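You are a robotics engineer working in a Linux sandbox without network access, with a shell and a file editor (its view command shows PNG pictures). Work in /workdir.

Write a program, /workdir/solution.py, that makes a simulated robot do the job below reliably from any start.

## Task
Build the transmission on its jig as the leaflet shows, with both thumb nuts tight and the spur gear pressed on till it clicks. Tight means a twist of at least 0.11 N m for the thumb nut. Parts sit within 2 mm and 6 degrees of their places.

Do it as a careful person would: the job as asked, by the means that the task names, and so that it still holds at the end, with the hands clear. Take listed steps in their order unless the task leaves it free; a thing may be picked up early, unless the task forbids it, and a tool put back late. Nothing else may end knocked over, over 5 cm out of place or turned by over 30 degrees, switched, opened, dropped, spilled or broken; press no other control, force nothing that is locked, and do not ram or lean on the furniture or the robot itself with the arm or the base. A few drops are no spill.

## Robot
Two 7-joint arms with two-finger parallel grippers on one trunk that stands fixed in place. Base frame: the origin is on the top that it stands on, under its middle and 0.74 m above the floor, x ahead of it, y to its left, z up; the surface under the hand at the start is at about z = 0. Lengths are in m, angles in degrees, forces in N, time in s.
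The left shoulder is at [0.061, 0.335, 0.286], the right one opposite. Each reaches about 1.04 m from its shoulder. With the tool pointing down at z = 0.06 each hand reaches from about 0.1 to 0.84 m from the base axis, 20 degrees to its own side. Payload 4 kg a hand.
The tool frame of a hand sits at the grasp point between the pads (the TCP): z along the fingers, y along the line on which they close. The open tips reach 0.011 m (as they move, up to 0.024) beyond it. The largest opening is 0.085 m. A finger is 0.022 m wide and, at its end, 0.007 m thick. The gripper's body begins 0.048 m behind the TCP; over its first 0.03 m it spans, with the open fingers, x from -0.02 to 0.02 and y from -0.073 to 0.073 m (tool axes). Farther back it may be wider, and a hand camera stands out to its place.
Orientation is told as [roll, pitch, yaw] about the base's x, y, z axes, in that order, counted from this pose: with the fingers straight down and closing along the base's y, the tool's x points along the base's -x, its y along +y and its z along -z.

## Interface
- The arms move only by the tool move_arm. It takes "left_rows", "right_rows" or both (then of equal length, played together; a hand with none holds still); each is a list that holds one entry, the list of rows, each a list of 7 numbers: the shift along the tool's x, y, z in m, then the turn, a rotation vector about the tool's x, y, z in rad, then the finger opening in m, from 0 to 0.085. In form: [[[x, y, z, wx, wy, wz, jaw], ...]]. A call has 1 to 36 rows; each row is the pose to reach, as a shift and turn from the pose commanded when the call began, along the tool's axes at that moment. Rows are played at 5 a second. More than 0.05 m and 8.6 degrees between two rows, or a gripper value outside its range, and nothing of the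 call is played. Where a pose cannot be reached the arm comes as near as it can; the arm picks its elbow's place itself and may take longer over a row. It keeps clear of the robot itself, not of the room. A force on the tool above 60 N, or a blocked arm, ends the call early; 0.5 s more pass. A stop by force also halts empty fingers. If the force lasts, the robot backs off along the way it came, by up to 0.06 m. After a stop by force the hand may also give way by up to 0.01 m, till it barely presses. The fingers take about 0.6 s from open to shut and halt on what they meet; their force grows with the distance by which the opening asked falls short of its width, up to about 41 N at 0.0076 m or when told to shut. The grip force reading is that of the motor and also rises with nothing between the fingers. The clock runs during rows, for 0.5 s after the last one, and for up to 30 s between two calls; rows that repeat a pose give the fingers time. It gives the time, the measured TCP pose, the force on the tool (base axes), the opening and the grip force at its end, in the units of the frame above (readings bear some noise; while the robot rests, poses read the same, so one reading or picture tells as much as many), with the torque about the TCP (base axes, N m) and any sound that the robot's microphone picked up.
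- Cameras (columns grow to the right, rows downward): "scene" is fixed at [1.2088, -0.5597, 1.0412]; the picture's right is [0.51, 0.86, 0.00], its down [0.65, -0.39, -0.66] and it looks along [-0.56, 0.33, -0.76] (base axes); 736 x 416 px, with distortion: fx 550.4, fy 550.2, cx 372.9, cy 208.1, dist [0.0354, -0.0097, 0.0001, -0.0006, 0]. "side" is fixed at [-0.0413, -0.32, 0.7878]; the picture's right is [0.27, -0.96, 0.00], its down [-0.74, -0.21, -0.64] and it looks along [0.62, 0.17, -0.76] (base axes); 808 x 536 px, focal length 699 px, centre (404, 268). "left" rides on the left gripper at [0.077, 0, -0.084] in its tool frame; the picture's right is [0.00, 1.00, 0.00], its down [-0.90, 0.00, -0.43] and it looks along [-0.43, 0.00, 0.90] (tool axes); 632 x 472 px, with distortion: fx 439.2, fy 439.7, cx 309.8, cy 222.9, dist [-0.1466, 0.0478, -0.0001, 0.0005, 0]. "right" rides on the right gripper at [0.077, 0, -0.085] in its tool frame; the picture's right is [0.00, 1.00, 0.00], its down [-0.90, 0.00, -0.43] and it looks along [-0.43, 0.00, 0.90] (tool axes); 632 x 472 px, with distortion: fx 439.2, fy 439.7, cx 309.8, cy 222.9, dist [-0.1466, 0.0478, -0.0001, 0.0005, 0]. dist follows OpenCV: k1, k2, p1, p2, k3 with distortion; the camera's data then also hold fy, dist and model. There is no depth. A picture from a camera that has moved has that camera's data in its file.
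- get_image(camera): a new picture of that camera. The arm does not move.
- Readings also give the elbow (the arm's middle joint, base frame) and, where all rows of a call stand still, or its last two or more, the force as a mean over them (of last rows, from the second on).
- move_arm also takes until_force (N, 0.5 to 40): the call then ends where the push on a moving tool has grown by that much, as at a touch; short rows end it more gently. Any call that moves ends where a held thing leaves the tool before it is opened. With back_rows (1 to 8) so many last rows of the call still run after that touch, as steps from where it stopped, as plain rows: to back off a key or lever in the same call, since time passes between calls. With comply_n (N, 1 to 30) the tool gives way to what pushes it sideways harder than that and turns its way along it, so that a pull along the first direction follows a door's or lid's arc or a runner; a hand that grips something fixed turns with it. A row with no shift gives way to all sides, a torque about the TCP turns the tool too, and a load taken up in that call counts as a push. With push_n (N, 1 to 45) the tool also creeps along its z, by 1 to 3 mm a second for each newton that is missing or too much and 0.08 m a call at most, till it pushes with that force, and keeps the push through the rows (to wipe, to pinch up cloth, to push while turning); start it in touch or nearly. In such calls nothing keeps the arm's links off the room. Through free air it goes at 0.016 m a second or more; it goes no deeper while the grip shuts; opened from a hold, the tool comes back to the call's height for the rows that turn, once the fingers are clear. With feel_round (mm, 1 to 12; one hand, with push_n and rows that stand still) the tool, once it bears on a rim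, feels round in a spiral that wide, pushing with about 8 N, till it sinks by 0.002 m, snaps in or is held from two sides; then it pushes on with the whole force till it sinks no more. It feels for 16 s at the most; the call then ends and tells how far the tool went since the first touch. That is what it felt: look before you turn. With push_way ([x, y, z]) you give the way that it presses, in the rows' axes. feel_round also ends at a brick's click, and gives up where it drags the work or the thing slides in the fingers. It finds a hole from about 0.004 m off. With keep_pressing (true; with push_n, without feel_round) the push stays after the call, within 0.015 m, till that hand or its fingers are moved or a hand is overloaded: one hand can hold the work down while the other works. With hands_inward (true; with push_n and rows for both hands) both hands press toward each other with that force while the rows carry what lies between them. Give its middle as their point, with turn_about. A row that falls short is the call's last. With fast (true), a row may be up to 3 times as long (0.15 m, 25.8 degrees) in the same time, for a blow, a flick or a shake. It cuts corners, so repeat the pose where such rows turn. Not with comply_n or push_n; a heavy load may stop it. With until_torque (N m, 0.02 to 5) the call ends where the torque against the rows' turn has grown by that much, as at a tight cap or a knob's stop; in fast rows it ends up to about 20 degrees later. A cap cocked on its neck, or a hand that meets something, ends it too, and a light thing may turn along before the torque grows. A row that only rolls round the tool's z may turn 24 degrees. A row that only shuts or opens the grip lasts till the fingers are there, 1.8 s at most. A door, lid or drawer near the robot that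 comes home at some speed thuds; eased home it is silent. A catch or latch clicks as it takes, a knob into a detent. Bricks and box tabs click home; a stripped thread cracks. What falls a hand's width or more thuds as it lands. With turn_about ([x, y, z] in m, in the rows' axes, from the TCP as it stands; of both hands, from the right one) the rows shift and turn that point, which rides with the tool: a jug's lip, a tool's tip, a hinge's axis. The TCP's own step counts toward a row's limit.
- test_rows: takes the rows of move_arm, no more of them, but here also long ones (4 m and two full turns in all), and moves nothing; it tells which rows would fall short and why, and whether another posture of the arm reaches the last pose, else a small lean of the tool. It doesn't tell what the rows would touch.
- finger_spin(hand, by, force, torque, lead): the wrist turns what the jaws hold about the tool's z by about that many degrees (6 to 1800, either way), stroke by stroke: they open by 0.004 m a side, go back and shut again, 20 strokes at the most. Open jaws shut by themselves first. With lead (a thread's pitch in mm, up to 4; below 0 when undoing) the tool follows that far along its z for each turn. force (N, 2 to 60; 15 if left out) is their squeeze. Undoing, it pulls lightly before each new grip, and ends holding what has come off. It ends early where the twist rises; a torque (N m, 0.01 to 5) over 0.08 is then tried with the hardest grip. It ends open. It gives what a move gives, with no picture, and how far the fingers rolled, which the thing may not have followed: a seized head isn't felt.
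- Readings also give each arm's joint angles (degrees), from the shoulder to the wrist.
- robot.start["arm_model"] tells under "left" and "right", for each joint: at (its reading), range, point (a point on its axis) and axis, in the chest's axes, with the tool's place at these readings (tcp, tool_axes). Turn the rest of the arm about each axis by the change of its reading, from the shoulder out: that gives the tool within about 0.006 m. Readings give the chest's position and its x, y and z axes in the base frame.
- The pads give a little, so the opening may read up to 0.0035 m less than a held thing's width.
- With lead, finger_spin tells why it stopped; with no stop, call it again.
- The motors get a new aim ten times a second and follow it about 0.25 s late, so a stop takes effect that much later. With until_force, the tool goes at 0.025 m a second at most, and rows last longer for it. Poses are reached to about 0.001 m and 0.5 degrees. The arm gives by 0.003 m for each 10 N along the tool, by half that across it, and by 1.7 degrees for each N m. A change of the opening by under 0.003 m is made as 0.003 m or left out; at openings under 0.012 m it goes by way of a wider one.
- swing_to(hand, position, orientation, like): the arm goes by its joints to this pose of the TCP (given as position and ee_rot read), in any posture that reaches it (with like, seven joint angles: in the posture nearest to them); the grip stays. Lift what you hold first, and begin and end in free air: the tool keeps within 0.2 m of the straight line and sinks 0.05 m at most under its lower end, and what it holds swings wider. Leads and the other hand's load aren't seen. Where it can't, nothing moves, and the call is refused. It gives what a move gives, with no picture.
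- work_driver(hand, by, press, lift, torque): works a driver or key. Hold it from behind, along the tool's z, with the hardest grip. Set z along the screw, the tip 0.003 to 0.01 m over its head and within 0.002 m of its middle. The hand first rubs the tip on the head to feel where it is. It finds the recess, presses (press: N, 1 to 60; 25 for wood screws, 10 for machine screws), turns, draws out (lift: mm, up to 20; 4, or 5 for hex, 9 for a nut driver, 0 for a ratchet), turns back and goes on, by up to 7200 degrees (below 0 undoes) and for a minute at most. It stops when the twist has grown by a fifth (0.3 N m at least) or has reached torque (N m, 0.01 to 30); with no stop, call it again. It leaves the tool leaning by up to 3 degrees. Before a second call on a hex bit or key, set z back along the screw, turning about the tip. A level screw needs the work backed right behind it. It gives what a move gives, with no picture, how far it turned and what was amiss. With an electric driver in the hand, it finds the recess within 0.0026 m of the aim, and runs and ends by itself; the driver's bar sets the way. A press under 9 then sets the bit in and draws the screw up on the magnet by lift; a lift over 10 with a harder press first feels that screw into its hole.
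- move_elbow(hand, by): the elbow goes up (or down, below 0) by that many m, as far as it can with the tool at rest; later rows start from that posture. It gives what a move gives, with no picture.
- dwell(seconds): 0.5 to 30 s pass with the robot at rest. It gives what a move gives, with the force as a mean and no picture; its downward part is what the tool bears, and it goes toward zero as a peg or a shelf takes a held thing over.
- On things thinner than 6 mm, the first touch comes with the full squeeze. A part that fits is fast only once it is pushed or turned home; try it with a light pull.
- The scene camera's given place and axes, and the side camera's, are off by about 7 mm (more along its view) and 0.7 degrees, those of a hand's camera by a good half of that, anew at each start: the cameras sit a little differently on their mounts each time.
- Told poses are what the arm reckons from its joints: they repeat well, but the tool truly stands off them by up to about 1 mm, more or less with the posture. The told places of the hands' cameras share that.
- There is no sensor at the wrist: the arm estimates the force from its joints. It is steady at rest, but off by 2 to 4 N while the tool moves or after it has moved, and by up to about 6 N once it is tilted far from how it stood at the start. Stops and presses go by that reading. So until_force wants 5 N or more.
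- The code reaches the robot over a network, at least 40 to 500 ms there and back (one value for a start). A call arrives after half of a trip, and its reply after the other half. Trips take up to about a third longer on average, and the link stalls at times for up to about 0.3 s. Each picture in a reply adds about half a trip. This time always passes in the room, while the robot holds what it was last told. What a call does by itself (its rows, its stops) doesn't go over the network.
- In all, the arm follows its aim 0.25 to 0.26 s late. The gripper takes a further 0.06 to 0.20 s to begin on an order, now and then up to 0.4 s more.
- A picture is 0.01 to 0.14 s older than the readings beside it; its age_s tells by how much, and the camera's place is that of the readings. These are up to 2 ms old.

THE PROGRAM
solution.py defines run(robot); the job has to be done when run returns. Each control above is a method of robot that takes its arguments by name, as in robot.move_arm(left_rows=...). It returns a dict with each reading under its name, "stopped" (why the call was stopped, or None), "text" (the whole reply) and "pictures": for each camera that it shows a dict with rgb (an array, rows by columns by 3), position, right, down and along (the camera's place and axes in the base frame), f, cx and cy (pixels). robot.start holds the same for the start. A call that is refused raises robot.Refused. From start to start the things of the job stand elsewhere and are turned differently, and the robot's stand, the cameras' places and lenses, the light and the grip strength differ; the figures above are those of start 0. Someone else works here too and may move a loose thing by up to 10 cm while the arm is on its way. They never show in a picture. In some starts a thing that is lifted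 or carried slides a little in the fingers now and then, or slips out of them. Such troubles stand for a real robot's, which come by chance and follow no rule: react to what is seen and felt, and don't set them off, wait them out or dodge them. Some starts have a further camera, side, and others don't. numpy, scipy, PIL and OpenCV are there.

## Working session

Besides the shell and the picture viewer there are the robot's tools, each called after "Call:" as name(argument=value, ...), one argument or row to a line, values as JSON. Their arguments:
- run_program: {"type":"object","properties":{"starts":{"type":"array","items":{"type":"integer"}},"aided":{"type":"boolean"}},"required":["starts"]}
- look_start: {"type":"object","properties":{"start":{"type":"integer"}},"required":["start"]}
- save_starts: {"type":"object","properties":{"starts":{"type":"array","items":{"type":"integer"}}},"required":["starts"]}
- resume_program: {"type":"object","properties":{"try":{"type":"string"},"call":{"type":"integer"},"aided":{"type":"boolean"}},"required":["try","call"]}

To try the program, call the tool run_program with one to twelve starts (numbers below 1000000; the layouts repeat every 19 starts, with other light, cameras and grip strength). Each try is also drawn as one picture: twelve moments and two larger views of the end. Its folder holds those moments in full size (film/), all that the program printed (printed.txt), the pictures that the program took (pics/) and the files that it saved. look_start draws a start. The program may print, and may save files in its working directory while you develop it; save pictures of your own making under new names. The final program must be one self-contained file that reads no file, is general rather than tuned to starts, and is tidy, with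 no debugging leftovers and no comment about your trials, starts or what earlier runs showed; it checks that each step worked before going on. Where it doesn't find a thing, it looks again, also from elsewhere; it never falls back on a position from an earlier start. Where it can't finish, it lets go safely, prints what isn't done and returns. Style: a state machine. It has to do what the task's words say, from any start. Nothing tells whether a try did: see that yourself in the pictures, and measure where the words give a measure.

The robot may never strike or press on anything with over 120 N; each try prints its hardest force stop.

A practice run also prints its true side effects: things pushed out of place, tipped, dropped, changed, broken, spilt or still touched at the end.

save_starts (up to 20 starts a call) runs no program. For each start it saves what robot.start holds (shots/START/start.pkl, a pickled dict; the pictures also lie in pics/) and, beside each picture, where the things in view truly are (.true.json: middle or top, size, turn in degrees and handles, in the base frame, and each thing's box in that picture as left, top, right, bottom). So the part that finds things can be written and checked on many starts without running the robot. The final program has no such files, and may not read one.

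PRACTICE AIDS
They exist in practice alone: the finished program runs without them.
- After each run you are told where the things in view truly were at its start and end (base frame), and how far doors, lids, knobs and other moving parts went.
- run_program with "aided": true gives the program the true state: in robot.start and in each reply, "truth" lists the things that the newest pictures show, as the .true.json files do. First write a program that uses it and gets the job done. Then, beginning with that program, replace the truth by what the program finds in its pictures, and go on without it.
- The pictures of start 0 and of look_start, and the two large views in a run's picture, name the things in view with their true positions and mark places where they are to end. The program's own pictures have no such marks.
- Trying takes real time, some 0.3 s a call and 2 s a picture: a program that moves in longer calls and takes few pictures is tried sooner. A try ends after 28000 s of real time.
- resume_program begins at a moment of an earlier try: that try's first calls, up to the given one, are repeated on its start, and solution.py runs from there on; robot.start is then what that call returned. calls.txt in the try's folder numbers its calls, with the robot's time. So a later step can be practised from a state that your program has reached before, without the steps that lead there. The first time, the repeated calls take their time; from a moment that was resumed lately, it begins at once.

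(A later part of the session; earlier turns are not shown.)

```bash
cd /workdir && cat src/d_vision.py src/e_scene.py
```

```text
# ---------------------------------------------------------------- pictures

# Lowest and highest log red and log blue (over green) and log brightness, against the table's.
PAINTS = {
    "table": ((-0.05, -0.05, -1.0), (0.05, 0.05, 1.0)),
    "steel": ((0.05, -0.33, -1.3), (0.25, -0.03, 2.0)),
    "white": ((0.07, -0.18, -0.2), (0.2, -0.02, 2.0)),
    "paper": ((0.07, -0.25, -0.5), (0.25, -0.02, 2.0)),
    "black": ((0.02, -0.42, -4.0), (0.3, -0.01, -0.7)),
    "cream": ((0.08, -0.4, -0.5), (0.21, -0.19, 2.0)),
    "brass": ((0.03, -2.0, -2.0), (0.34, -0.42, 2.0)),
    "wood": ((0.25, -0.52, -1.0), (0.46, -0.24, 1.0)),
    "red": ((0.5, -0.4, -3.0), (3.0, 0.15, 1.0)),
    "blue": ((-5.0, 0.02, -3.0), (-0.38, 0.8, 1.0)),
    "navy": ((-0.38, 0.06, -1.5), (0.12, 0.6, 1.0)),
}


def log_colours(rgb):
    r, g, b = np.moveaxis(np.log(cv2.GaussianBlur(rgb, (0, 0), 0.8) + 6), -1, 0)
    return np.stack([r - g, b - g, (r + g + b) / 3], -1)


def sample(image, uv):
    rows = uv.astype(np.float32).reshape(len(uv), -1, 2)
    values = cv2.remap(image, rows[..., 0], rows[..., 1], cv2.INTER_LINEAR, borderMode=cv2.BORDER_CONSTANT)
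    return values.reshape(uv.shape[:-1] + image.shape[2:])


def blot(size, outlines):
    """A picture with 1 inside the outlines, each a set of pixels."""
    mask = np.zeros(size, np.float32)
    for uv in outlines:
        cv2.fillConvexPoly(mask, cv2.convexHull((16 * uv).astype(np.int32)), 1, shift=4)
    return mask


def nudge(x):
    return frame(x[:3], turn(x[3:6]))


class Camera:
    """The hand camera: where it sits on the tool, how far off that it truly is, the table's hue."""

    def __init__(self, picture, tool):
        axes = Rotation.from_matrix(np.array([picture["right"], picture["down"], picture["along"]], float).T)
        self.on_tool = inverse(tool) @ frame(np.array(picture["position"]) * 1000, axes.as_matrix())
        self.error = np.eye(4)
        self.table_hue = None


class View:
    """One picture of the hand camera."""

    def __init__(self, camera, picture, tool, gap):
        self.camera, self.tool, self.gap = camera, tool, gap
        self.rgb = picture["rgb"].astype(np.float32)
        self.told = tool @ camera.on_tool
        self.focal = np.array([picture["f"], picture.get("fy", picture["f"])])
        self.middle = np.array([picture["cx"], picture["cy"]])
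        self.lens = np.array(picture.get("dist", np.zeros(5)), float)
        self.maps = {"new": np.zeros(self.rgb.shape[:2], np.float32)}

    @property
    def pose(self):
        return self.told @ self.camera.error

    @property
    def eye(self):
        return self.pose[:3, 3]

    def pixels(self, q):
        """Where points given in the camera's frame show."""
        x, y = (np.clip(q[..., k] / np.maximum(q[..., 2], 1), -1.3, 1.3) for k in (0, 1))
        k1, k2, p1, p2, k3 = self.lens
        r = x * x + y * y
        gain = 1 + r * (k1 + r * (k2 + r * k3))
        bent = np.stack([x * gain + 2 * p1 * x * y + p2 * (r + 2 * x * x),
                         y * gain + 2 * p2 * x * y + p1 * (r + 2 * y * y)], -1)
        return bent * self.focal + self.middle

    def project(self, points):
        return self.pixels(carry(inverse(self.pose), points))

    def covered(self, bodies, margin=2):
        """1 where the bodies, each a set of points, show, and in a margin round them."""
        return cv2.dilate(blot(self.rgb.shape[:2], map(self.project, bodies)), np.ones((2 * margin + 1,) * 2))

    def clear(self):
        """1 where the picture shows the room, 0 on the fingers and the border."""
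        key = self.camera.error.tobytes()
        if key not in self.maps:
            fingers = self.covered([carry(self.tool, box) for box in finger_boxes(self.gap)])
            self.maps[key] = np.pad(1 - fingers[6:-6, 6:-6], 6)
        return self.maps[key]

    def shows(self, points, things=()):
        seen = sample(self.clear(), self.project(points)) > 0.9
        for thing in things:
            if seen.any():
                seen[seen] = ~thing.hides(points[seen], self.eye)
        return seen

    def colours(self):
        if "colours" not in self.maps:
            colours = log_colours(self.rgb) - np.r_[self.camera.table_hue, 0].astype(np.float32)
            table = np.linalg.norm(colours[..., :2], axis=-1) < 0.06
            colours[..., 2] -= np.median(colours[..., 2][table if table.any() else ~table])
            self.maps["colours"] = colours
        return self.maps["colours"]

    def paint(self, name):
        """1 where the picture has a paint, 0 elsewhere."""
        if name not in self.maps:
            self.maps[name] = cv2.inRange(self.colours(), *PAINTS[name]).astype(np.float32) / 255
        return self.maps[name]

    def compare(self, before, where):
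        """Gives the paint "new" to those pixels where this picture is unlike an earlier one from the same place."""
        then, now, window = before.colours(), self.colours(), np.ones((5, 5))
        apart = np.maximum(now - cv2.dilate(then, window), cv2.erode(then, window) - now)
        self.maps["new"] = where * (apart > [0.1, 0.1, 0.3]).any(-1)

    def grain(self, blur):
        """The direction of the edges at each pixel, as cosine and sine of twice its angle."""
        if blur not in self.maps:
            soft = cv2.GaussianBlur(np.sqrt(self.rgb), (0, 0), blur)
            gx, gy = (cv2.Sobel(soft, cv2.CV_32F, k, 1 - k) * (blur / 8) for k in (1, 0))
            xx, yy, xy = (gx * gx).sum(-1), (gy * gy).sum(-1), (gx * gy).sum(-1)
            lines = np.stack([xx - yy, 2 * xy], -1) / (xx + yy + 0.3 ** 2)[..., None]
            self.maps[blur] = lines * self.clear()[..., None]
        return self.maps[blur]

    def edges(self, thing, others):
        """The visible edge points of a thing, in its own frame, and their normals in the picture."""
        points, tangents = thing.shape.edges(carry(inverse(thing.pose), self.eye[None])[0])
        seen = self.shows(carry(thing.pose, points), [thing, *others])
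        points, tangents = points[seen], tangents[seen]
        way = unit(self.project(carry(thing.pose, points + 0.05 * tangents)) - self.project(carry(thing.pose, points)))
        return points, way[:, ::-1] * [1, -1]

    def scale(self, point):
        """Pixels for each mm at a point."""
        return self.focal[0] / np.linalg.norm(point - self.eye)

    def nearest_edges(self, uv, normals, reach, breadth):
        """For each pixel, the offset along its normal to the likeliest edge, and that edge's contrast."""
        steps = np.arange(-np.ceil(reach) - 3, np.ceil(reach) + 3.1, 0.5)
        across = uv[:, None] + steps[:, None] * normals[:, None]
        along = (normals[:, ::-1] * [1, -1])[:, None]
        profile = np.mean([sample(self.rgb, across + k * breadth * along) for k in np.linspace(-1, 1, 5)], 0)
        slope = 2 * np.linalg.norm(gaussian_filter1d(profile, 1.6, axis=1, order=1), axis=2)
        peak = (slope == maximum_filter(slope, (1, 3))) & (np.abs(steps) <= reach)
        appeal = peak * np.sqrt(slope) * np.exp(-(steps / reach) ** 2)
        best = np.clip(appeal.argmax(1), 1, len(steps) - 2)
        before, at, after = (slope[np.arange(len(uv)), best + k] for k in (-1, 0, 1))
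        offset = steps[best] + 0.25 * (before - after) / np.minimum(before - 2 * at + after, -1e-6)
        return np.where(peak.any(1), offset, reach), at * peak.any(1)


def align(thing, views, spread, others=(), axes=np.eye(3), reaches=(4, 3, 2.5, 2, 2)):
    """Fits a thing's edges to the pictures; gives the moved thing and the share of its edges that match.

    spread tells how far it may shift along, and turn about, the given axes. Where there are several
    pictures, each may also shift a little by itself, for the arm's error in its posture.
    """
    slack = [0.5 * view.scale(thing.centre) if len(views) > 1 else 0.001 for view in views]
    pivot, spread = frame(thing.centre, axes), np.r_[spread, np.repeat(slack, 2)]
    local, x = inverse(pivot) @ thing.pose, np.zeros(len(spread))
    for reach in reaches:
        now = Thing(thing.shape, pivot @ nudge(x) @ local)
        trials = np.array([pivot @ nudge(x[:6] + 0.01 * step) @ local for step in np.eye(6)])
        normal, pull, matches = np.diag(spread ** -2), -x / spread ** 2, []
        for k, view in enumerate(views):
            points, normals = view.edges(now, others)
            if len(points) < 8:
                continue
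            own, slopes = slice(6 + 2 * k, 8 + 2 * k), np.zeros((len(x), len(points)))
            uv, scale = view.project(carry(now.pose, points)), view.scale(now.centre)
            offset, contrast = view.nearest_edges(uv + x[own], normals, reach, max(1.0, 1.1 * scale))
            slopes[:6], slopes[own] = np.sum((view.project(carry(trials, points)) - uv) * normals, -1) / 0.01, normals.T
            weight = np.clip(contrast / 8 - 0.15, 0, 1) / (1 + (3 * offset / reach) ** 2)
            weight /= max(1, weight.sum() / 25)
            normal += (slopes * weight) @ slopes.T
            pull += (slopes * weight) @ offset
            matches.append((np.abs(offset) < 0.7 + 0.3 * scale) & (contrast > 2.5))
        x += np.linalg.solve(normal, pull)
    return Thing(thing.shape, pivot @ nudge(x) @ local), np.concatenate(matches).mean() if matches else 0.0


def likeness(thing, shifts, views, others=()):
    """How well the pictures show the thing's edges and its paints, at each of some shifts."""
    edges, paints = [], []
    for view in views:
        points, normals = view.edges(thing, others)
        if len(points) < 8:
            continue
        slide = view.project(thing.centre + shifts) - view.project(thing.centre[None])
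        uv = view.project(carry(thing.pose, points)) + slide[:, None]
        twice = np.c_[normals[:, 0] ** 2 - normals[:, 1] ** 2, 2 * normals[:, 0] * normals[:, 1]]
        blur = 1.0 if view.scale(thing.centre) < 1.8 else 1.8
        edges.append(np.sum(sample(view.grain(blur), uv) * twice, -1))
        spots = carry(thing.pose, thing.shape.spots)
        seen = view.shows(spots, [thing, *others])
        for name in set(thing.shape.paints[seen]):
            uv = view.project(spots[seen & (thing.shape.paints == name)]) + slide[:, None]
            paints.append(sample(view.paint(name), uv))
    if not paints:
        return np.zeros(len(shifts)), np.zeros(len(shifts))
    return np.hstack(edges).mean(1), np.hstack(paints).mean(1)


def likeliest(thing, shifts, views, others=()):
    """The thing at that shift where the pictures look most like it."""
    edges, paints = likeness(thing, shifts, views, others)
    return thing.moved(shifts[np.argmax(2 * edges + paints)])


def sureness(thing, match, views, others, painted=True):
    """How sure it is that the pictures show a fitted thing, from 0 to 1."""
    edges, paints = likeness(thing, np.zeros((1, 3)), views, others)
    return match * np.clip(edges[0] / 0.15, 0, 1) * (min(1, paints[0] / 0.5) if painted else 1)


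def slide(thing, before, after):
    """By how many pixels a held thing shows shifted from one picture to the next; inf if it looks unlike."""
    on = before.covered(thing.bodies)[..., None]
    then, now = before.grain(1.2) * on, after.grain(1.2)
    scores = cv2.matchTemplate(now, then[16:-16, 16:-16], cv2.TM_CCORR)
    if scores.max() < 0.25 * np.linalg.norm(then) * np.linalg.norm(now * on):
        return np.inf
    return np.linalg.norm(np.array(np.unravel_index(scores.argmax(), scores.shape)) - 16)


LOG = []

# ---------------------------------------------------------------- finding things

CELL = 4.0
GRID = np.stack(np.meshgrid(np.arange(110, 1010, CELL), np.arange(-364, 260, CELL), [0.0]), -1)[:, :, 0]
LEAFLET_SLOPE = 63.0
SURE = 0.55
WIDE_REACHES = (12, 9, 7, 5, 4, 3, 2.5, 2)

# The tilts in which a part lies still on a level top, and the yaws in which a large thing looks different.
RESTS = {BEARING: (0, 90), DIFFERENTIAL: (0, 40.5, 90, 126), IDLER: (0, 49, 90, 127), TOP_SHAFT: (0, 90),
         COVER: (0, 176), NUT: (0, 90, 180), SPUR: (0, 180)}
YAWS = {JIG: range(0, 360, 10), COVER: range(0, 360, 10), BLOCK: range(0, 180, 6)}
PALE = (TOP_SHAFT, SPUR, DIFFERENTIAL)


def square(half, step, axes=np.eye(3)[:2]):
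    ticks = np.arange(-half, half + 0.01, step)
    return np.stack(np.meshgrid(ticks, ticks), -1).reshape(-1, 2) @ axes


def resting(shape, axes, spot):
    """The thing turned by axes, with its middle over a spot and its lowest point at the spot's height."""
    middle = axes @ shape.centre
    return Thing(shape, frame(spot - [middle[0], middle[1], (shape.hull @ axes[2]).min()], axes))


def attitude(yaw, tilt, spin=0):
    return turn(UP * yaw) @ turn([0, tilt, 0]) @ turn(UP * spin)


def attitudes(shape):
    """The axes of a shape for all the ways in which it can lie."""
    step = 20 if shape is COVER else 12
    return [attitude(yaw, tilt, spin) for tilt in range(0, 97 if shape is BEARING else 181, step)
            for yaw in np.linspace(0, 360, int(360 * np.sin(np.radians(tilt)) / step) + 1, endpoint=False)
            for spin in (range(0, 360, step) if shape is COVER else [0])]


def tilted(thing, tilt=None):
    """The thing turned about its middle to a tilt; a round one also gets its y axis level."""
    axes, shape = thing.pose[:3, :3], thing.shape
    axis = -axes[:, 2] if shape is BEARING and thing.tilt > 90 else axes[:, 2]
    turned = attitude(heading(axis), angle_between(axis, UP) if tilt is None else tilt)
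    if shape is COVER:
        turned = turn(swing(axis, turned[:, 2])) @ axes
    return Thing(shape, frame(thing.centre - turned @ shape.centre, turned))


def showing(views, point):
    """The pictures that show a point, the nearest first."""
    return sorted([view for view in views if view.shows(point[None])[0]], key=lambda view: -view.scale(point))


def bodies_of(things):
    return [body for thing in things for body in thing.bodies]


def from_above(views, paint, heights, known=()):
    """For each cell of the grid, the share of the pictures that show a paint at its height."""
    points = GRID + np.asarray(heights)[..., None] * UP
    found, seen = np.zeros((2,) + GRID.shape[:2])
    for view in views:
        uv = view.project(points)
        weight = sample(view.clear() * (1 - view.covered(bodies_of(known), 3)), uv)
        found, seen = found + weight * sample(view.paint(paint), uv), seen + weight
    return found / np.maximum(seen, 0.5)


def peaks(found, shape, count):
    """The spots of the grid round which most is found, in patches of the shape's size."""
    size, spots = 0.45 * shape.radius / CELL, []
    found = cv2.GaussianBlur(found, (0, 0), size) - 0.6 * cv2.GaussianBlur(found, (0, 0), 3 * size)
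    found[np.linalg.norm(GRID - SHOULDER, axis=-1) > 1000] = 0
    while len(spots) < count and found.max() > 0.02:
        spots.append(GRID[np.unravel_index(found.argmax(), found.shape)])
        found[np.abs(GRID - spots[-1]).max(-1) < max(17, shape.radius / 2)] = 0
    return spots


def outline_fits(shape, views, clues, centre, reach, options):
    """The shape in each of some attitudes, placed near a centre so that its outline takes in most clues; best first."""
    cell, own = shape.radius / 20, 26
    ticks, half = np.arange(-reach, reach + 0.01, max(1, cell)), int(own + 1.8 * reach / cell)
    centres = centre + np.stack(np.meshgrid(ticks, ticks, ticks), -1).reshape(len(ticks) ** 2, -1, 3)
    patches, fits = [], []
    for view, image in zip(views, clues):
        shrink, uv = view.scale(centre) * cell, view.project(centre[None])[0]
        grid = uv + shrink * np.stack(np.meshgrid(*[np.arange(-half, half + 1)] * 2), -1)
        patch = sample(cv2.GaussianBlur(image, (0, 0), shrink / 2), grid)
        patches.append((view, uv, shrink, patch, (view.project(centres) - uv) / shrink + half - own))
    for axes in options:
        thing = Thing(shape, frame(centre - axes @ shape.centre, axes))
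        scores = -1e4 * (centres[..., 2] + thing.hull[:, 2].min() - centre[2] < -2.5)
        for view, uv, shrink, patch, places in patches:
            outline = blot((2 * own + 1,) * 2, [(view.project(body) - uv) / shrink + own for body in thing.bodies])
            scores += sample(cv2.matchTemplate(patch, outline, cv2.TM_CCORR), places)
        fits.append((scores.max(), thing.moved(centres.reshape(-1, 3)[scores.argmax()] - centre)))
    return [thing for _, thing in sorted(fits, key=lambda fit: -fit[0])]


def calibrate(jig, views):
    """Finds the camera's error on its mount, and the jig, from pictures taken round the jig."""
    camera, sights = views[0].camera, []
    for view in views:
        starts = []
        for nearer, yaw in product((-8, 0, 8), (-6, -3, 0, 3, 6)):
            start = Thing(JIG, frame(nearer * unit(view.eye - jig.centre)) @ jig.pose @ flat(yaw=yaw))
            shifts = square(18, 1.5)
            scores = likeness(start, shifts, [view])[0]
            starts.append((scores.max(), Thing(JIG, frame(shifts[scores.argmax()]) @ start.pose)))
        tries = [align(start, [view], [8, 8, 8, 0.7, 0.7, 2], reaches=(6, 5, 4, 3, 2.5, 2, 2))
                 for _, start in sorted(starts, key=lambda s: -s[0])[:3]]
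        seen, match = max(tries, key=lambda t: t[1])
        if match > 0.65:
            sights.append((view.told, carry(inverse(view.pose) @ seen.pose, JIG.points[::10])))
    if len(sights) < 3:
        raise Trouble("the jig shows in too few pictures")

    def misfit(x):
        points = carry(flat(x[6], x[7], 0, x[8]), JIG.points[::10])
        apart = np.ravel([carry(told @ nudge(x), seen) - points for told, seen in sights])
        return np.r_[apart / np.sqrt(len(points)) / 0.3, x[:6] / [3, 3, 6, 0.4, 0.4, 0.4]]

    x = least_squares(misfit, np.r_[np.zeros(6), jig.pose[:2, 3], heading(jig.pose[:3, 0])]).x
    camera.error = nudge(x)
    LOG.append(('calibrated', x, len(sights), np.sqrt((misfit(x)[:-6] ** 2).sum() / len(sights)) * 0.3))
    return Thing(JIG, flat(x[6], x[7], 0, x[8]))


def find_leaflet(views):
    """The leaflet, from the line along which its paper meets the table."""
    paper = from_above(views, "paper", 2.0).astype(np.float32)
    paper[GRID[..., 1] < 0] = 0
    best = (0.3, None)
    for yaw in np.arange(-40, 40.1, 1.0):
        turned = carry(flat(560, 120, 0, yaw), GRID - [560, -50, 0])
        strip = cv2.blur(sample(paper, (turned - GRID[0, 0])[..., :2] / CELL), (int(420 / CELL), 2),
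                         borderType=cv2.BORDER_CONSTANT)
        step = strip[2:] - strip[:-2]
        row, column = np.unravel_index(step.argmax(), step.shape)
        if step[row, column] > best[0]:
            foot = (turned[row, column] + turned[row + 1, column]) / 2
            best = step[row, column], flat(*foot, yaw) @ frame(axes=turn([LEAFLET_SLOPE, 0, 0]))
    return None if best[1] is None else Thing(LEAFLET, best[1])


class Scene:
    """What is known to stand on the table."""

    def __init__(self):
        self.things = []

    def near(self, point, reach, but=()):
        return [t for t in self.things if t not in but and np.linalg.norm(t.centre - point) < reach + t.shape.radius]

    def floor(self, points):
        """The height of what lies under points."""
        height = np.zeros(points.shape[:-1])
        for thing in self.things:
            if thing.shape in (JIG, BLOCK, COVER) and thing.tilt < 5:
                for level in sorted({s.z0 if s.hole else s.z1 for s in thing.shape.solids}):
                    z = thing.pose[2, 3] + level
                    under = thing.distance(points * [1, 1, 0] + (z - 0.7) * UP) < 0
                    height = np.where(under, np.maximum(height, z), height)
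        return height

    def alike(self, shape):
        """The known things whose paint may be taken for the shape's."""
        return [t for t in self.things if t.shape in (LEAFLET, shape) or shape in PALE]

    def painted(self, shape, views, known):
        """For each cell of the grid, how much of the shape's paint shows there beside the known things."""
        paint = shape.paints[0]
        return from_above(views, paint, self.floor(GRID) + shape.spots[shape.paints == paint, 2].mean(), known)

    def leads(self, shape, views):
        """The spots where the shape's paint, or something new, shows beside the known things."""
        new = from_above([view for view in views if view.paint("new").any()], "new", self.floor(GRID) + 10)
        return peaks(np.maximum(new, self.painted(shape, views, self.alike(shape))), shape, 3)

    def settle(self, thing, views, but=(), painted=True):
        """Fits a resting thing to the pictures; gives it and how sure that is."""
        others = self.near(thing.centre, 80, but)
        large = thing.shape in YAWS
        spread = [6, 6, 0.2, 0.15, 0.15, 6 if large or thing.tilt > 3 else 0.01]
        thing, match = align(thing, views, spread, others, reaches=WIDE_REACHES if large else (5, 4, 3, 2.5, 2, 2))
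        return thing, sureness(thing, match, views, others, painted)

    def guesses(self, shape, seed, views):
        """The likeliest upright pose round a seed for each level and yaw, with its score."""
        shifts = square(max(12, shape.radius // 4), 1.5 if shape.radius < 40 else 3)
        others = self.near(seed, 80)
        levels = self.floor(seed + shifts)
        for level, yaw in product(np.unique(levels), YAWS.get(shape, [0])):
            if np.mean(levels == level) > 0.08:
                thing = resting(shape, turn(UP * yaw), seed + level * UP)
                edges, paints = likeness(thing, shifts, views, others)
                scores = (2 * edges + paints) - (levels != level)
                yield scores.max(), thing.moved(shifts[scores.argmax()])

    def free(self, thing):
        """Whether a thing stands in no known thing's place."""
        return not any(t.distance(thing.hull).min() < -3
                       or t.shape is thing.shape and np.linalg.norm(t.centre - thing.centre) < 8 for t in self.things)

    def find(self, shape, views):
        """Looks for the upright shape on the bare table, then beside the known things, then on them."""
        spots, count = GRID[::5, ::5].reshape(-1, 3), 2 if shape in YAWS else 8
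        best = None, 0.0
        for seeds in (peaks(self.painted(shape, views, self.things), shape, count),
                      peaks(self.painted(shape, views, [t for t in self.things if t.shape is LEAFLET]), shape, count),
                      [] if shape in YAWS else spots[self.floor(spots) > 0]):
            guesses = []
            for seed in seeds if best[1] < SURE else ():
                guesses += self.guesses(shape, seed, showing(views, seed + shape.centre[2] * UP)[:4])
            for _, guess in sorted(guesses, key=lambda g: -g[0])[:4]:
                thing, sure = self.settle(guess, showing(views, guess.centre)[:5])
                if sure > best[1] and self.free(thing):
                    best = thing, sure
        return best

    def clues(self, shape, view):
        """For each pixel, from -1 to 1, whether it shows something that is not known and may be the shape."""
        strange = np.clip(np.linalg.norm(view.colours()[..., :2], axis=-1) / 0.025 - 3.2, -1, 1)
        strange = np.minimum(strange, 1 - 1.1 * view.covered(bodies_of(self.things), 3))
        own = view.paint(shape.paints[0]) * (1 - view.covered(bodies_of(self.alike(shape)), 3))
        return np.where(own + view.paint("new") > 0, 1, strange) * view.clear()

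    def poses(self, shape, views, clues, spot):
        """The poses near a spot that fit the pictures, each with how sure it is and how well it would lie so."""
        others, shifts, starts = self.near(spot, 110), np.array(list(product(np.arange(-1.6, 1.7, 0.8), repeat=3))), []
        for thing in outline_fits(shape, views, clues, spot, 24, attitudes(shape)):
            alike = np.s_[:3, ::2] if shape is COVER else np.s_[:3, 2:3]
            if len(starts) < 5 and all(angle_between(thing.pose[alike].T, s.pose[alike].T).max() > 30 for s in starts):
                starts.append(thing)
        for start in starts:
            turns = turn(list(product(*[(-10, -5, 0, 5, 10)] * 2, (-10, -5, 0, 5, 10) if shape is COVER else [0])))
            finer = outline_fits(shape, views, clues, start.centre, shape.radius / 5, start.pose[:3, :3] @ turns)
            finer = [likeliest(thing, shifts, views, others) for thing in finer[:8]]
            finer.sort(key=lambda thing: -likeness(thing, np.zeros((1, 3)), views, others)[0][0])
            fits = [align(guess, views, [5, 5, 5, 10, 10, 10 if shape is COVER else 0.01], others,
                          guess.pose[:3, :3], (9, 7, 5, 4, 3, 2.5, 2, 2)) for guess in finer[:3]]
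            thing, match = max(fits, key=lambda fit: fit[1])
            thing, low = tilted(thing), thing.hull[:, 2].min()
            gap = min([low] + [other.distance(thing.hull).min() for other in others])
            yield thing, sureness(thing, match, views, others), -0.1 * max(0, abs(gap) - 1.2)
            tilt = min(RESTS[shape], key=lambda rest: abs(rest - thing.tilt))
            level = min(self.floor(thing.hull), key=lambda height: abs(height - low))
            still = resting(shape, tilted(thing, tilt).pose[:3, :3], thing.centre * [1, 1, 0] + level * UP)
            yield *self.settle(still, views), 0.2 - 0.1 * max(0, abs(still.centre[2] - thing.centre[2]) - 1.2)

    def study(self, shape, views, spot):
        """Looks for a shape that may lie any way up near a spot; gives it and how sure it is."""
        clues, others = [self.clues(shape, view) for view in views], self.near(spot, 110)
        best = -np.inf, None, 0.0
        for thing, sure, likely in self.poses(shape, views, clues, spot):
            inside = np.concatenate([image[view.covered(thing.bodies, 0) > 0] for view, image in zip(views, clues)])
            filled = inside.sum() / max(1, len(inside))
            score = sure + filled + likely + likeness(thing, np.zeros((1, 3)), views, others)[0][0]
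            LOG.append(("pose", thing.centre, thing.tilt, sure, filled, likely, score))
            if score > best[0] and self.free(thing):
                best = score, thing, sure * np.clip(filled / 0.2, 0, 1)
        return best[1:]
```

```bash
cd /workdir && cat src/f_plan.py
```

```text
# ---------------------------------------------------------------- planning

CAMERA_AHEAD = np.diag([1.0, -1.0, -1.0])
STAND_OFF = 60.0
MARGIN = 20.0
STEEPEST = 65.0
LEANS = (0, -10, 10, -20, 20, -28, 28, -35, 35, -41, 41, -47, 47, -53, 53)
ALL_ROUND = tuple(range(-180, 180, 9))
POST = Shape("post", [Solid(65, 0, 450)])
ROBOT_POSTS = [Thing(POST, flat(x, y)) for x, y in ((0, 0), (60, -335), (60, 335))]

# Tilts from which a part that is let go settles into the next lower one in which it lies still.
TOPPLES = {BEARING: (15, 30, 45), COVER: (20, 40, 55, 68), NUT: (8, 16, 24, 100, 110), SPUR: (20, 40, 55, 68)}


@dataclass
class Pinch:
    """Where the pads can pinch a shape: their tips lie at some depth beyond a point at one of some heights.

    fits tells whether the part can go into its seat from this pinch, if the tool does not lean.
    """
    width: float
    heights: tuple
    spins: tuple = tuple(range(0, 360, 15))
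    x: float = 0.0
    y: float = 0.0
    fits: bool = True
    leans: tuple = LEANS
    depths: tuple = (0,)


def rolling(width, heights, depths, **more):
    """A pinch across the widest disc, from any side, to turn a part over."""
    return Pinch(width, heights, fits=False, leans=ALL_ROUND, depths=depths, **more)


PINCHES = {
    BEARING: [Pinch(27.5, (3.2, 4.4)), rolling(27.5, (4,), (2, 5, 9))],
    DIFFERENTIAL: [Pinch(11.1, (36, 40, 45, 49)), rolling(51.6, (23.4,), (4, 8, 12))],
    IDLER: [Pinch(8.0, (29.3, 31.5, 34)), rolling(29.0, (19,), (3, 6, 9))],
    TOP_SHAFT: [Pinch(9.9, (31, 35, 39, 41.5)), rolling(21.0, (19.2,), (3, 7))],
    COVER: [Pinch(64.9, (2.5, 5, 8), (0, -10, 10)),
            Pinch(64.9, (2.5, 5, 8), (180, 170, 190), fits=False),
            *[Pinch(17.0, (2.5, 5, 8), (spin,), STUD_X, y, False) for y in (-37, 37) for spin in (90, 270)],
            *[rolling(64.9, (7,), (2, 6, 10), spins=(spin,)) for spin in (0, 180)]],
    NUT: [Pinch(18.6, (4, 6, 8.5)), rolling(18.6, (6, 10), (1.5, 4))],
    SPUR: [Pinch(17.7, (7, 9, 11)), rolling(53.4, (2.5,), (3, 6, 9))],
}


@dataclass
class Grasp:
    """left is the least tilt in which the part can be set down from this grasp; below 0 it can be fitted."""
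    tool: np.ndarray
    width: float
    jaw: float
    left: float
    cost: float

    @property
    def stand_off(self):
        return self.tool @ frame((0, 0, -STAND_OFF))


def distances(points, things, most):
    """How near each point comes to the things."""
    room = np.full(points.shape[:-1], float(most))
    for thing in things:
        near = np.sum((points - thing.centre) ** 2, -1) < (thing.shape.radius + most) ** 2
        room[near] = np.minimum(room[near], thing.distance(points[near]))
    return room


def clearance(points, things, most=25.0):
    return distances(points, things, most).min()


def swept(points, way, step=5.0):
    """The points at steps along a straight way."""
    return points + np.linspace(0, 1, int(np.linalg.norm(way) / step) + 2)[:, None, None] * way


def turned_by(a, b):
    """The angle between the axes of poses."""
    return np.degrees(np.arccos(np.clip((np.sum(a[..., :3, :3] * b[..., :3, :3], (-1, -2)) - 1) / 2, -1, 1)))


def crowding(room):
    return 1.5 * max(0, 7 - room) ** 2


def slant(tools):
    return angle_between(tools[..., :3, 2], -UP)


def releases(shape, in_hand, width):
    """The tilts in which a held part can be set down, least first, each with the tool's pose over the spot."""
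    lean = np.degrees(np.arctan2(-in_hand[0, 2], -in_hand[2, 2]))
    for tilt in sorted(RESTS[shape] + TOPPLES.get(shape, ())):
        for pitch in sorted({wrap(tilt - lean), wrap(-tilt - lean)}, key=abs):
            part = resting(shape, turn([0, pitch, 0]) @ FINGERS_DOWN @ in_hand[:3, :3], np.zeros(3))
            tool = part.pose @ inverse(in_hand)
            if abs(pitch) <= STEEPEST and carry(tool, hand_points(width))[:, 2].min() > 1.5:
                yield tilt, tool


@lru_cache
def pinches_of(shape):
    """All pinches of a shape in its own frame: the tool's poses, the widths, the tilts left and the costs."""
    table = []
    for pinch in PINCHES[shape]:
        spins = frame((pinch.x, pinch.y, 0), turn(np.outer(pinch.spins, UP)))
        for lean, height, depth, offset in product(pinch.leans, pinch.heights, pinch.depths, (0, -7, 7)):
            tools = (spins @ frame(height * UP, turn([0, lean, 0]) @ CAMERA_AHEAD)
                     @ frame((offset, 0, depth - overhang(pinch.width))))
            left, release = next(releases(shape, inverse(tools[0]), pinch.width), (None, None))
            if left is None or shape.distance(carry(tools[0], hand_points(pinch.width + 2.6))).min() < 1.1:
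                continue
            cost = abs(offset) + 1.5 * (max(pinch.depths) - depth + 4 if depth else height - min(pinch.heights))
            if pinch.fits and lean == 0:
                left = -1
            else:
                cost += 45 + 0.6 * left + (slant(release) / 16) ** 2
            table += [(tool, pinch.width, left, cost + 4 * (shape is COVER and spin % 90 > 0))
                      for tool, spin in zip(tools, pinch.spins)]
    return [np.array(column) for column in zip(*table)]


def grasp_options(part, tool):
    """The grasps of a part that are in reach, with what they cost before looking at what is in the way."""
    tools, widths, lefts, costs = pinches_of(part.shape)
    tools = part.pose @ tools
    backed = tools @ frame((0, 0, -STAND_OFF))
    costs = (costs + 15 * ~(in_reach(tools, 1) & in_reach(backed, 1)) + 12 * np.abs(tools[:, 2, 1])
             + (slant(tools) / 16) ** 2 + turned_by(tools, tool) / 25)
    for k in np.flatnonzero(in_reach(tools) & in_reach(backed) & (slant(tools) < STEEPEST)):
        for spare, extra in ((16, 0), (8, 5)):
            yield Grasp(tools[k], widths[k], min(OPEN, widths[k] + spare), lefts[k], costs[k] + extra)


def best_grasp(part, others, tool, barred):
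    """The cheapest grasp at which the hand touches nothing else, or None."""
    best = None
    for grasp in sorted(grasp_options(part, tool), key=lambda g: g.cost):
        if best and best.cost <= grasp.cost:
            break
        shut = carry(grasp.tool, hand_points(grasp.width + 2.6))
        if shut[:, 2].min() < 1.2 or any(turned_by(grasp.tool, b) < 14 for b in barred):
            continue
        coming = swept(carry(grasp.tool, hand_points(grasp.jaw)), -STAND_OFF * grasp.tool[:3, 2], 8)
        room = min(clearance(shut, others, 7), clearance(coming, others, 7))
        grasp.cost += crowding(room)
        if room > 1 and coming[..., 2].min() > 1.2 and clearance(coming, [part], 2) > 1.1:
            best = min(best or grasp, grasp, key=lambda g: g.cost)
    return best


def between_pads(in_hand, meant, middle):
    """A part's pose in the tool frame once the pads have squared and centred it; meant is the tool on the part."""
    axis = in_hand[:3, 2]
    axes = turn(swing(axis, axis * [1, 0, 1])) @ in_hand[:3, :3]
    return frame(carry(in_hand, meant[None, :3, 3])[0] * [1, 0, 1] + [0, middle, 0] - axes @ meant[:3, 3], axes)


def set_downs(shape, in_hand, width, here, bare, things):
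    """Tool poses that set a held part down on a free spot from where a better grasp takes it, with how it then lies."""
    spots = GRID[::6, ::6][minimum_filter(bare, int(2 * shape.radius / CELL) + 6)[::6, ::6]]
    spots = spots[(spots[:, 0] > 360) & (spots[:, 0] < 700) & (np.abs(spots[:, 1] + 140) < 140)]
    room = np.min([thing.distance(spots[:, None] + np.outer([4, 20, 40], UP)).min(1) for thing in things], 0)
    costs = np.linalg.norm(spots - here[:3, 3], axis=1) / 30 + np.maximum(0, 50 + shape.radius - room)
    body = np.r_[hand_points(width + 12), carry(in_hand, shape.hull)]
    for tilt, release in releases(shape, in_hand, width):
        rest = max(rest for rest in RESTS[shape] if rest <= tilt)
        for spot in spots[np.argsort(costs)[:24:2]]:
            tools = frame(spot, turn(np.outer(range(0, 360, 20), UP))) @ release
            for tool in tools[np.argsort(turned_by(tools, here))]:
                ways = np.array([tool, frame(45 * UP) @ tool, tool @ frame((0, 0, -STAND_OFF))])
                if in_reach(ways, 1).all() and clearance(swept(carry(tool, body), 45 * UP, 15), things) > 12:
                    lying = resting(shape, tilted(Thing(shape, tool @ in_hand), rest).pose[:3, :3], spot)
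                    grasp = best_grasp(lying, things, tool, [])
                    if grasp and grasp.left < rest and (rest > 0 or grasp.cost < 15):
                        yield tool, lying


def way_out(part, others):
    """The step aside that lets a part rise freely, and the room that it then has."""
    def room(step):
        return clearance(swept(carry(part.pose, part.shape.hull) + step + 4 * UP, 60 * UP, 3), others, 4)

    steps = [np.zeros(3)] + [size * turn(UP * yaw)[:, 0] for size in (4, 8) for yaw in range(0, 360, 30)]
    step = max(steps, key=lambda s: room(s) - 0.05 * np.linalg.norm(s))
    return step, room(step)


def viewpoints(point, camera, things):
    """Tool poses in reach from which the camera looks at a point, with the directions it looks in."""
    yaw, lean, side, far = np.array(list(product(range(0, 360, 20), (0, 15, 30, 42), range(0, 360, 45), (190, 240)))).T
    axes = turn(np.c_[lean * np.cos(np.radians(side)), lean * np.sin(np.radians(side)), 0 * lean]) @ turn(np.outer(yaw, UP))
    eyes = frame(axes=axes @ FINGERS_DOWN) @ camera.on_tool
    tools = frame(point - eyes[:, :3, 3] - far[:, None] * eyes[:, :3, 2], axes @ FINGERS_DOWN)
    for k in np.flatnonzero(in_reach(tools, 1) & (eyes[:, 2, 2] < -0.6) & ((lean > 0) | (side == 0))):
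        hand = carry(tools[k], hand_points(OPEN))
        if hand[:, 2].min() > 75 and clearance(hand, things) > 20:
            yield tools[k], eyes[k, :3, 2], lean[k] / 3 + far[k] / 5


def routes(arm, goal, body, things, step):
    """Ways to a tool pose, as rows, along which the body (points in the tool frame) keeps clear; the lowest first."""
    start, end = stance_of(arm.aim), stance_of(goal)
    ends = carry(np.array([arm.aim, goal]), body)[:, None]
    at_ends = np.minimum(distances(ends, things, MARGIN), ends[..., 2]).min(-1, keepdims=True) - 1.5
    end[5] = start[5] + wrap(end[5] - start[5])
    heights = [0] + [height for height in (80, 110, 140, 170, 220) if height > min(start[2], end[2]) + 10]
    for by_home, height, extra_turn in product((False, True), heights, (0, -360, 360)):
        last = end + [0, 0, 0, 0, 0, extra_turn]
        high = [np.r_[s[:2], max(s[2], height), s[3:]] for s in (start, last)]
        middle = [np.r_[HOME[:5], (start[5] + last[5]) / 2]] if by_home else []
        stances = [start, high[0], *middle, high[1], last]
        poses = tool_pose(between(stances, 12, 4))
        roll = np.unwrap(np.r_[arm.roll, posture(poses)[3]], period=360)
        if abs(roll[-1]) < 180 and in_reach(poses[3:], -0.5).all():
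            points = carry(poses, body)
            needed = (at_ends + 0.3 * np.linalg.norm((points - ends)[..., :2], axis=-1)).min(0)
            if np.all(np.minimum(distances(points, things, MARGIN), points[..., 2]) >= np.minimum(needed, MARGIN - 2)):
                yield tool_pose(between(stances, step))
```

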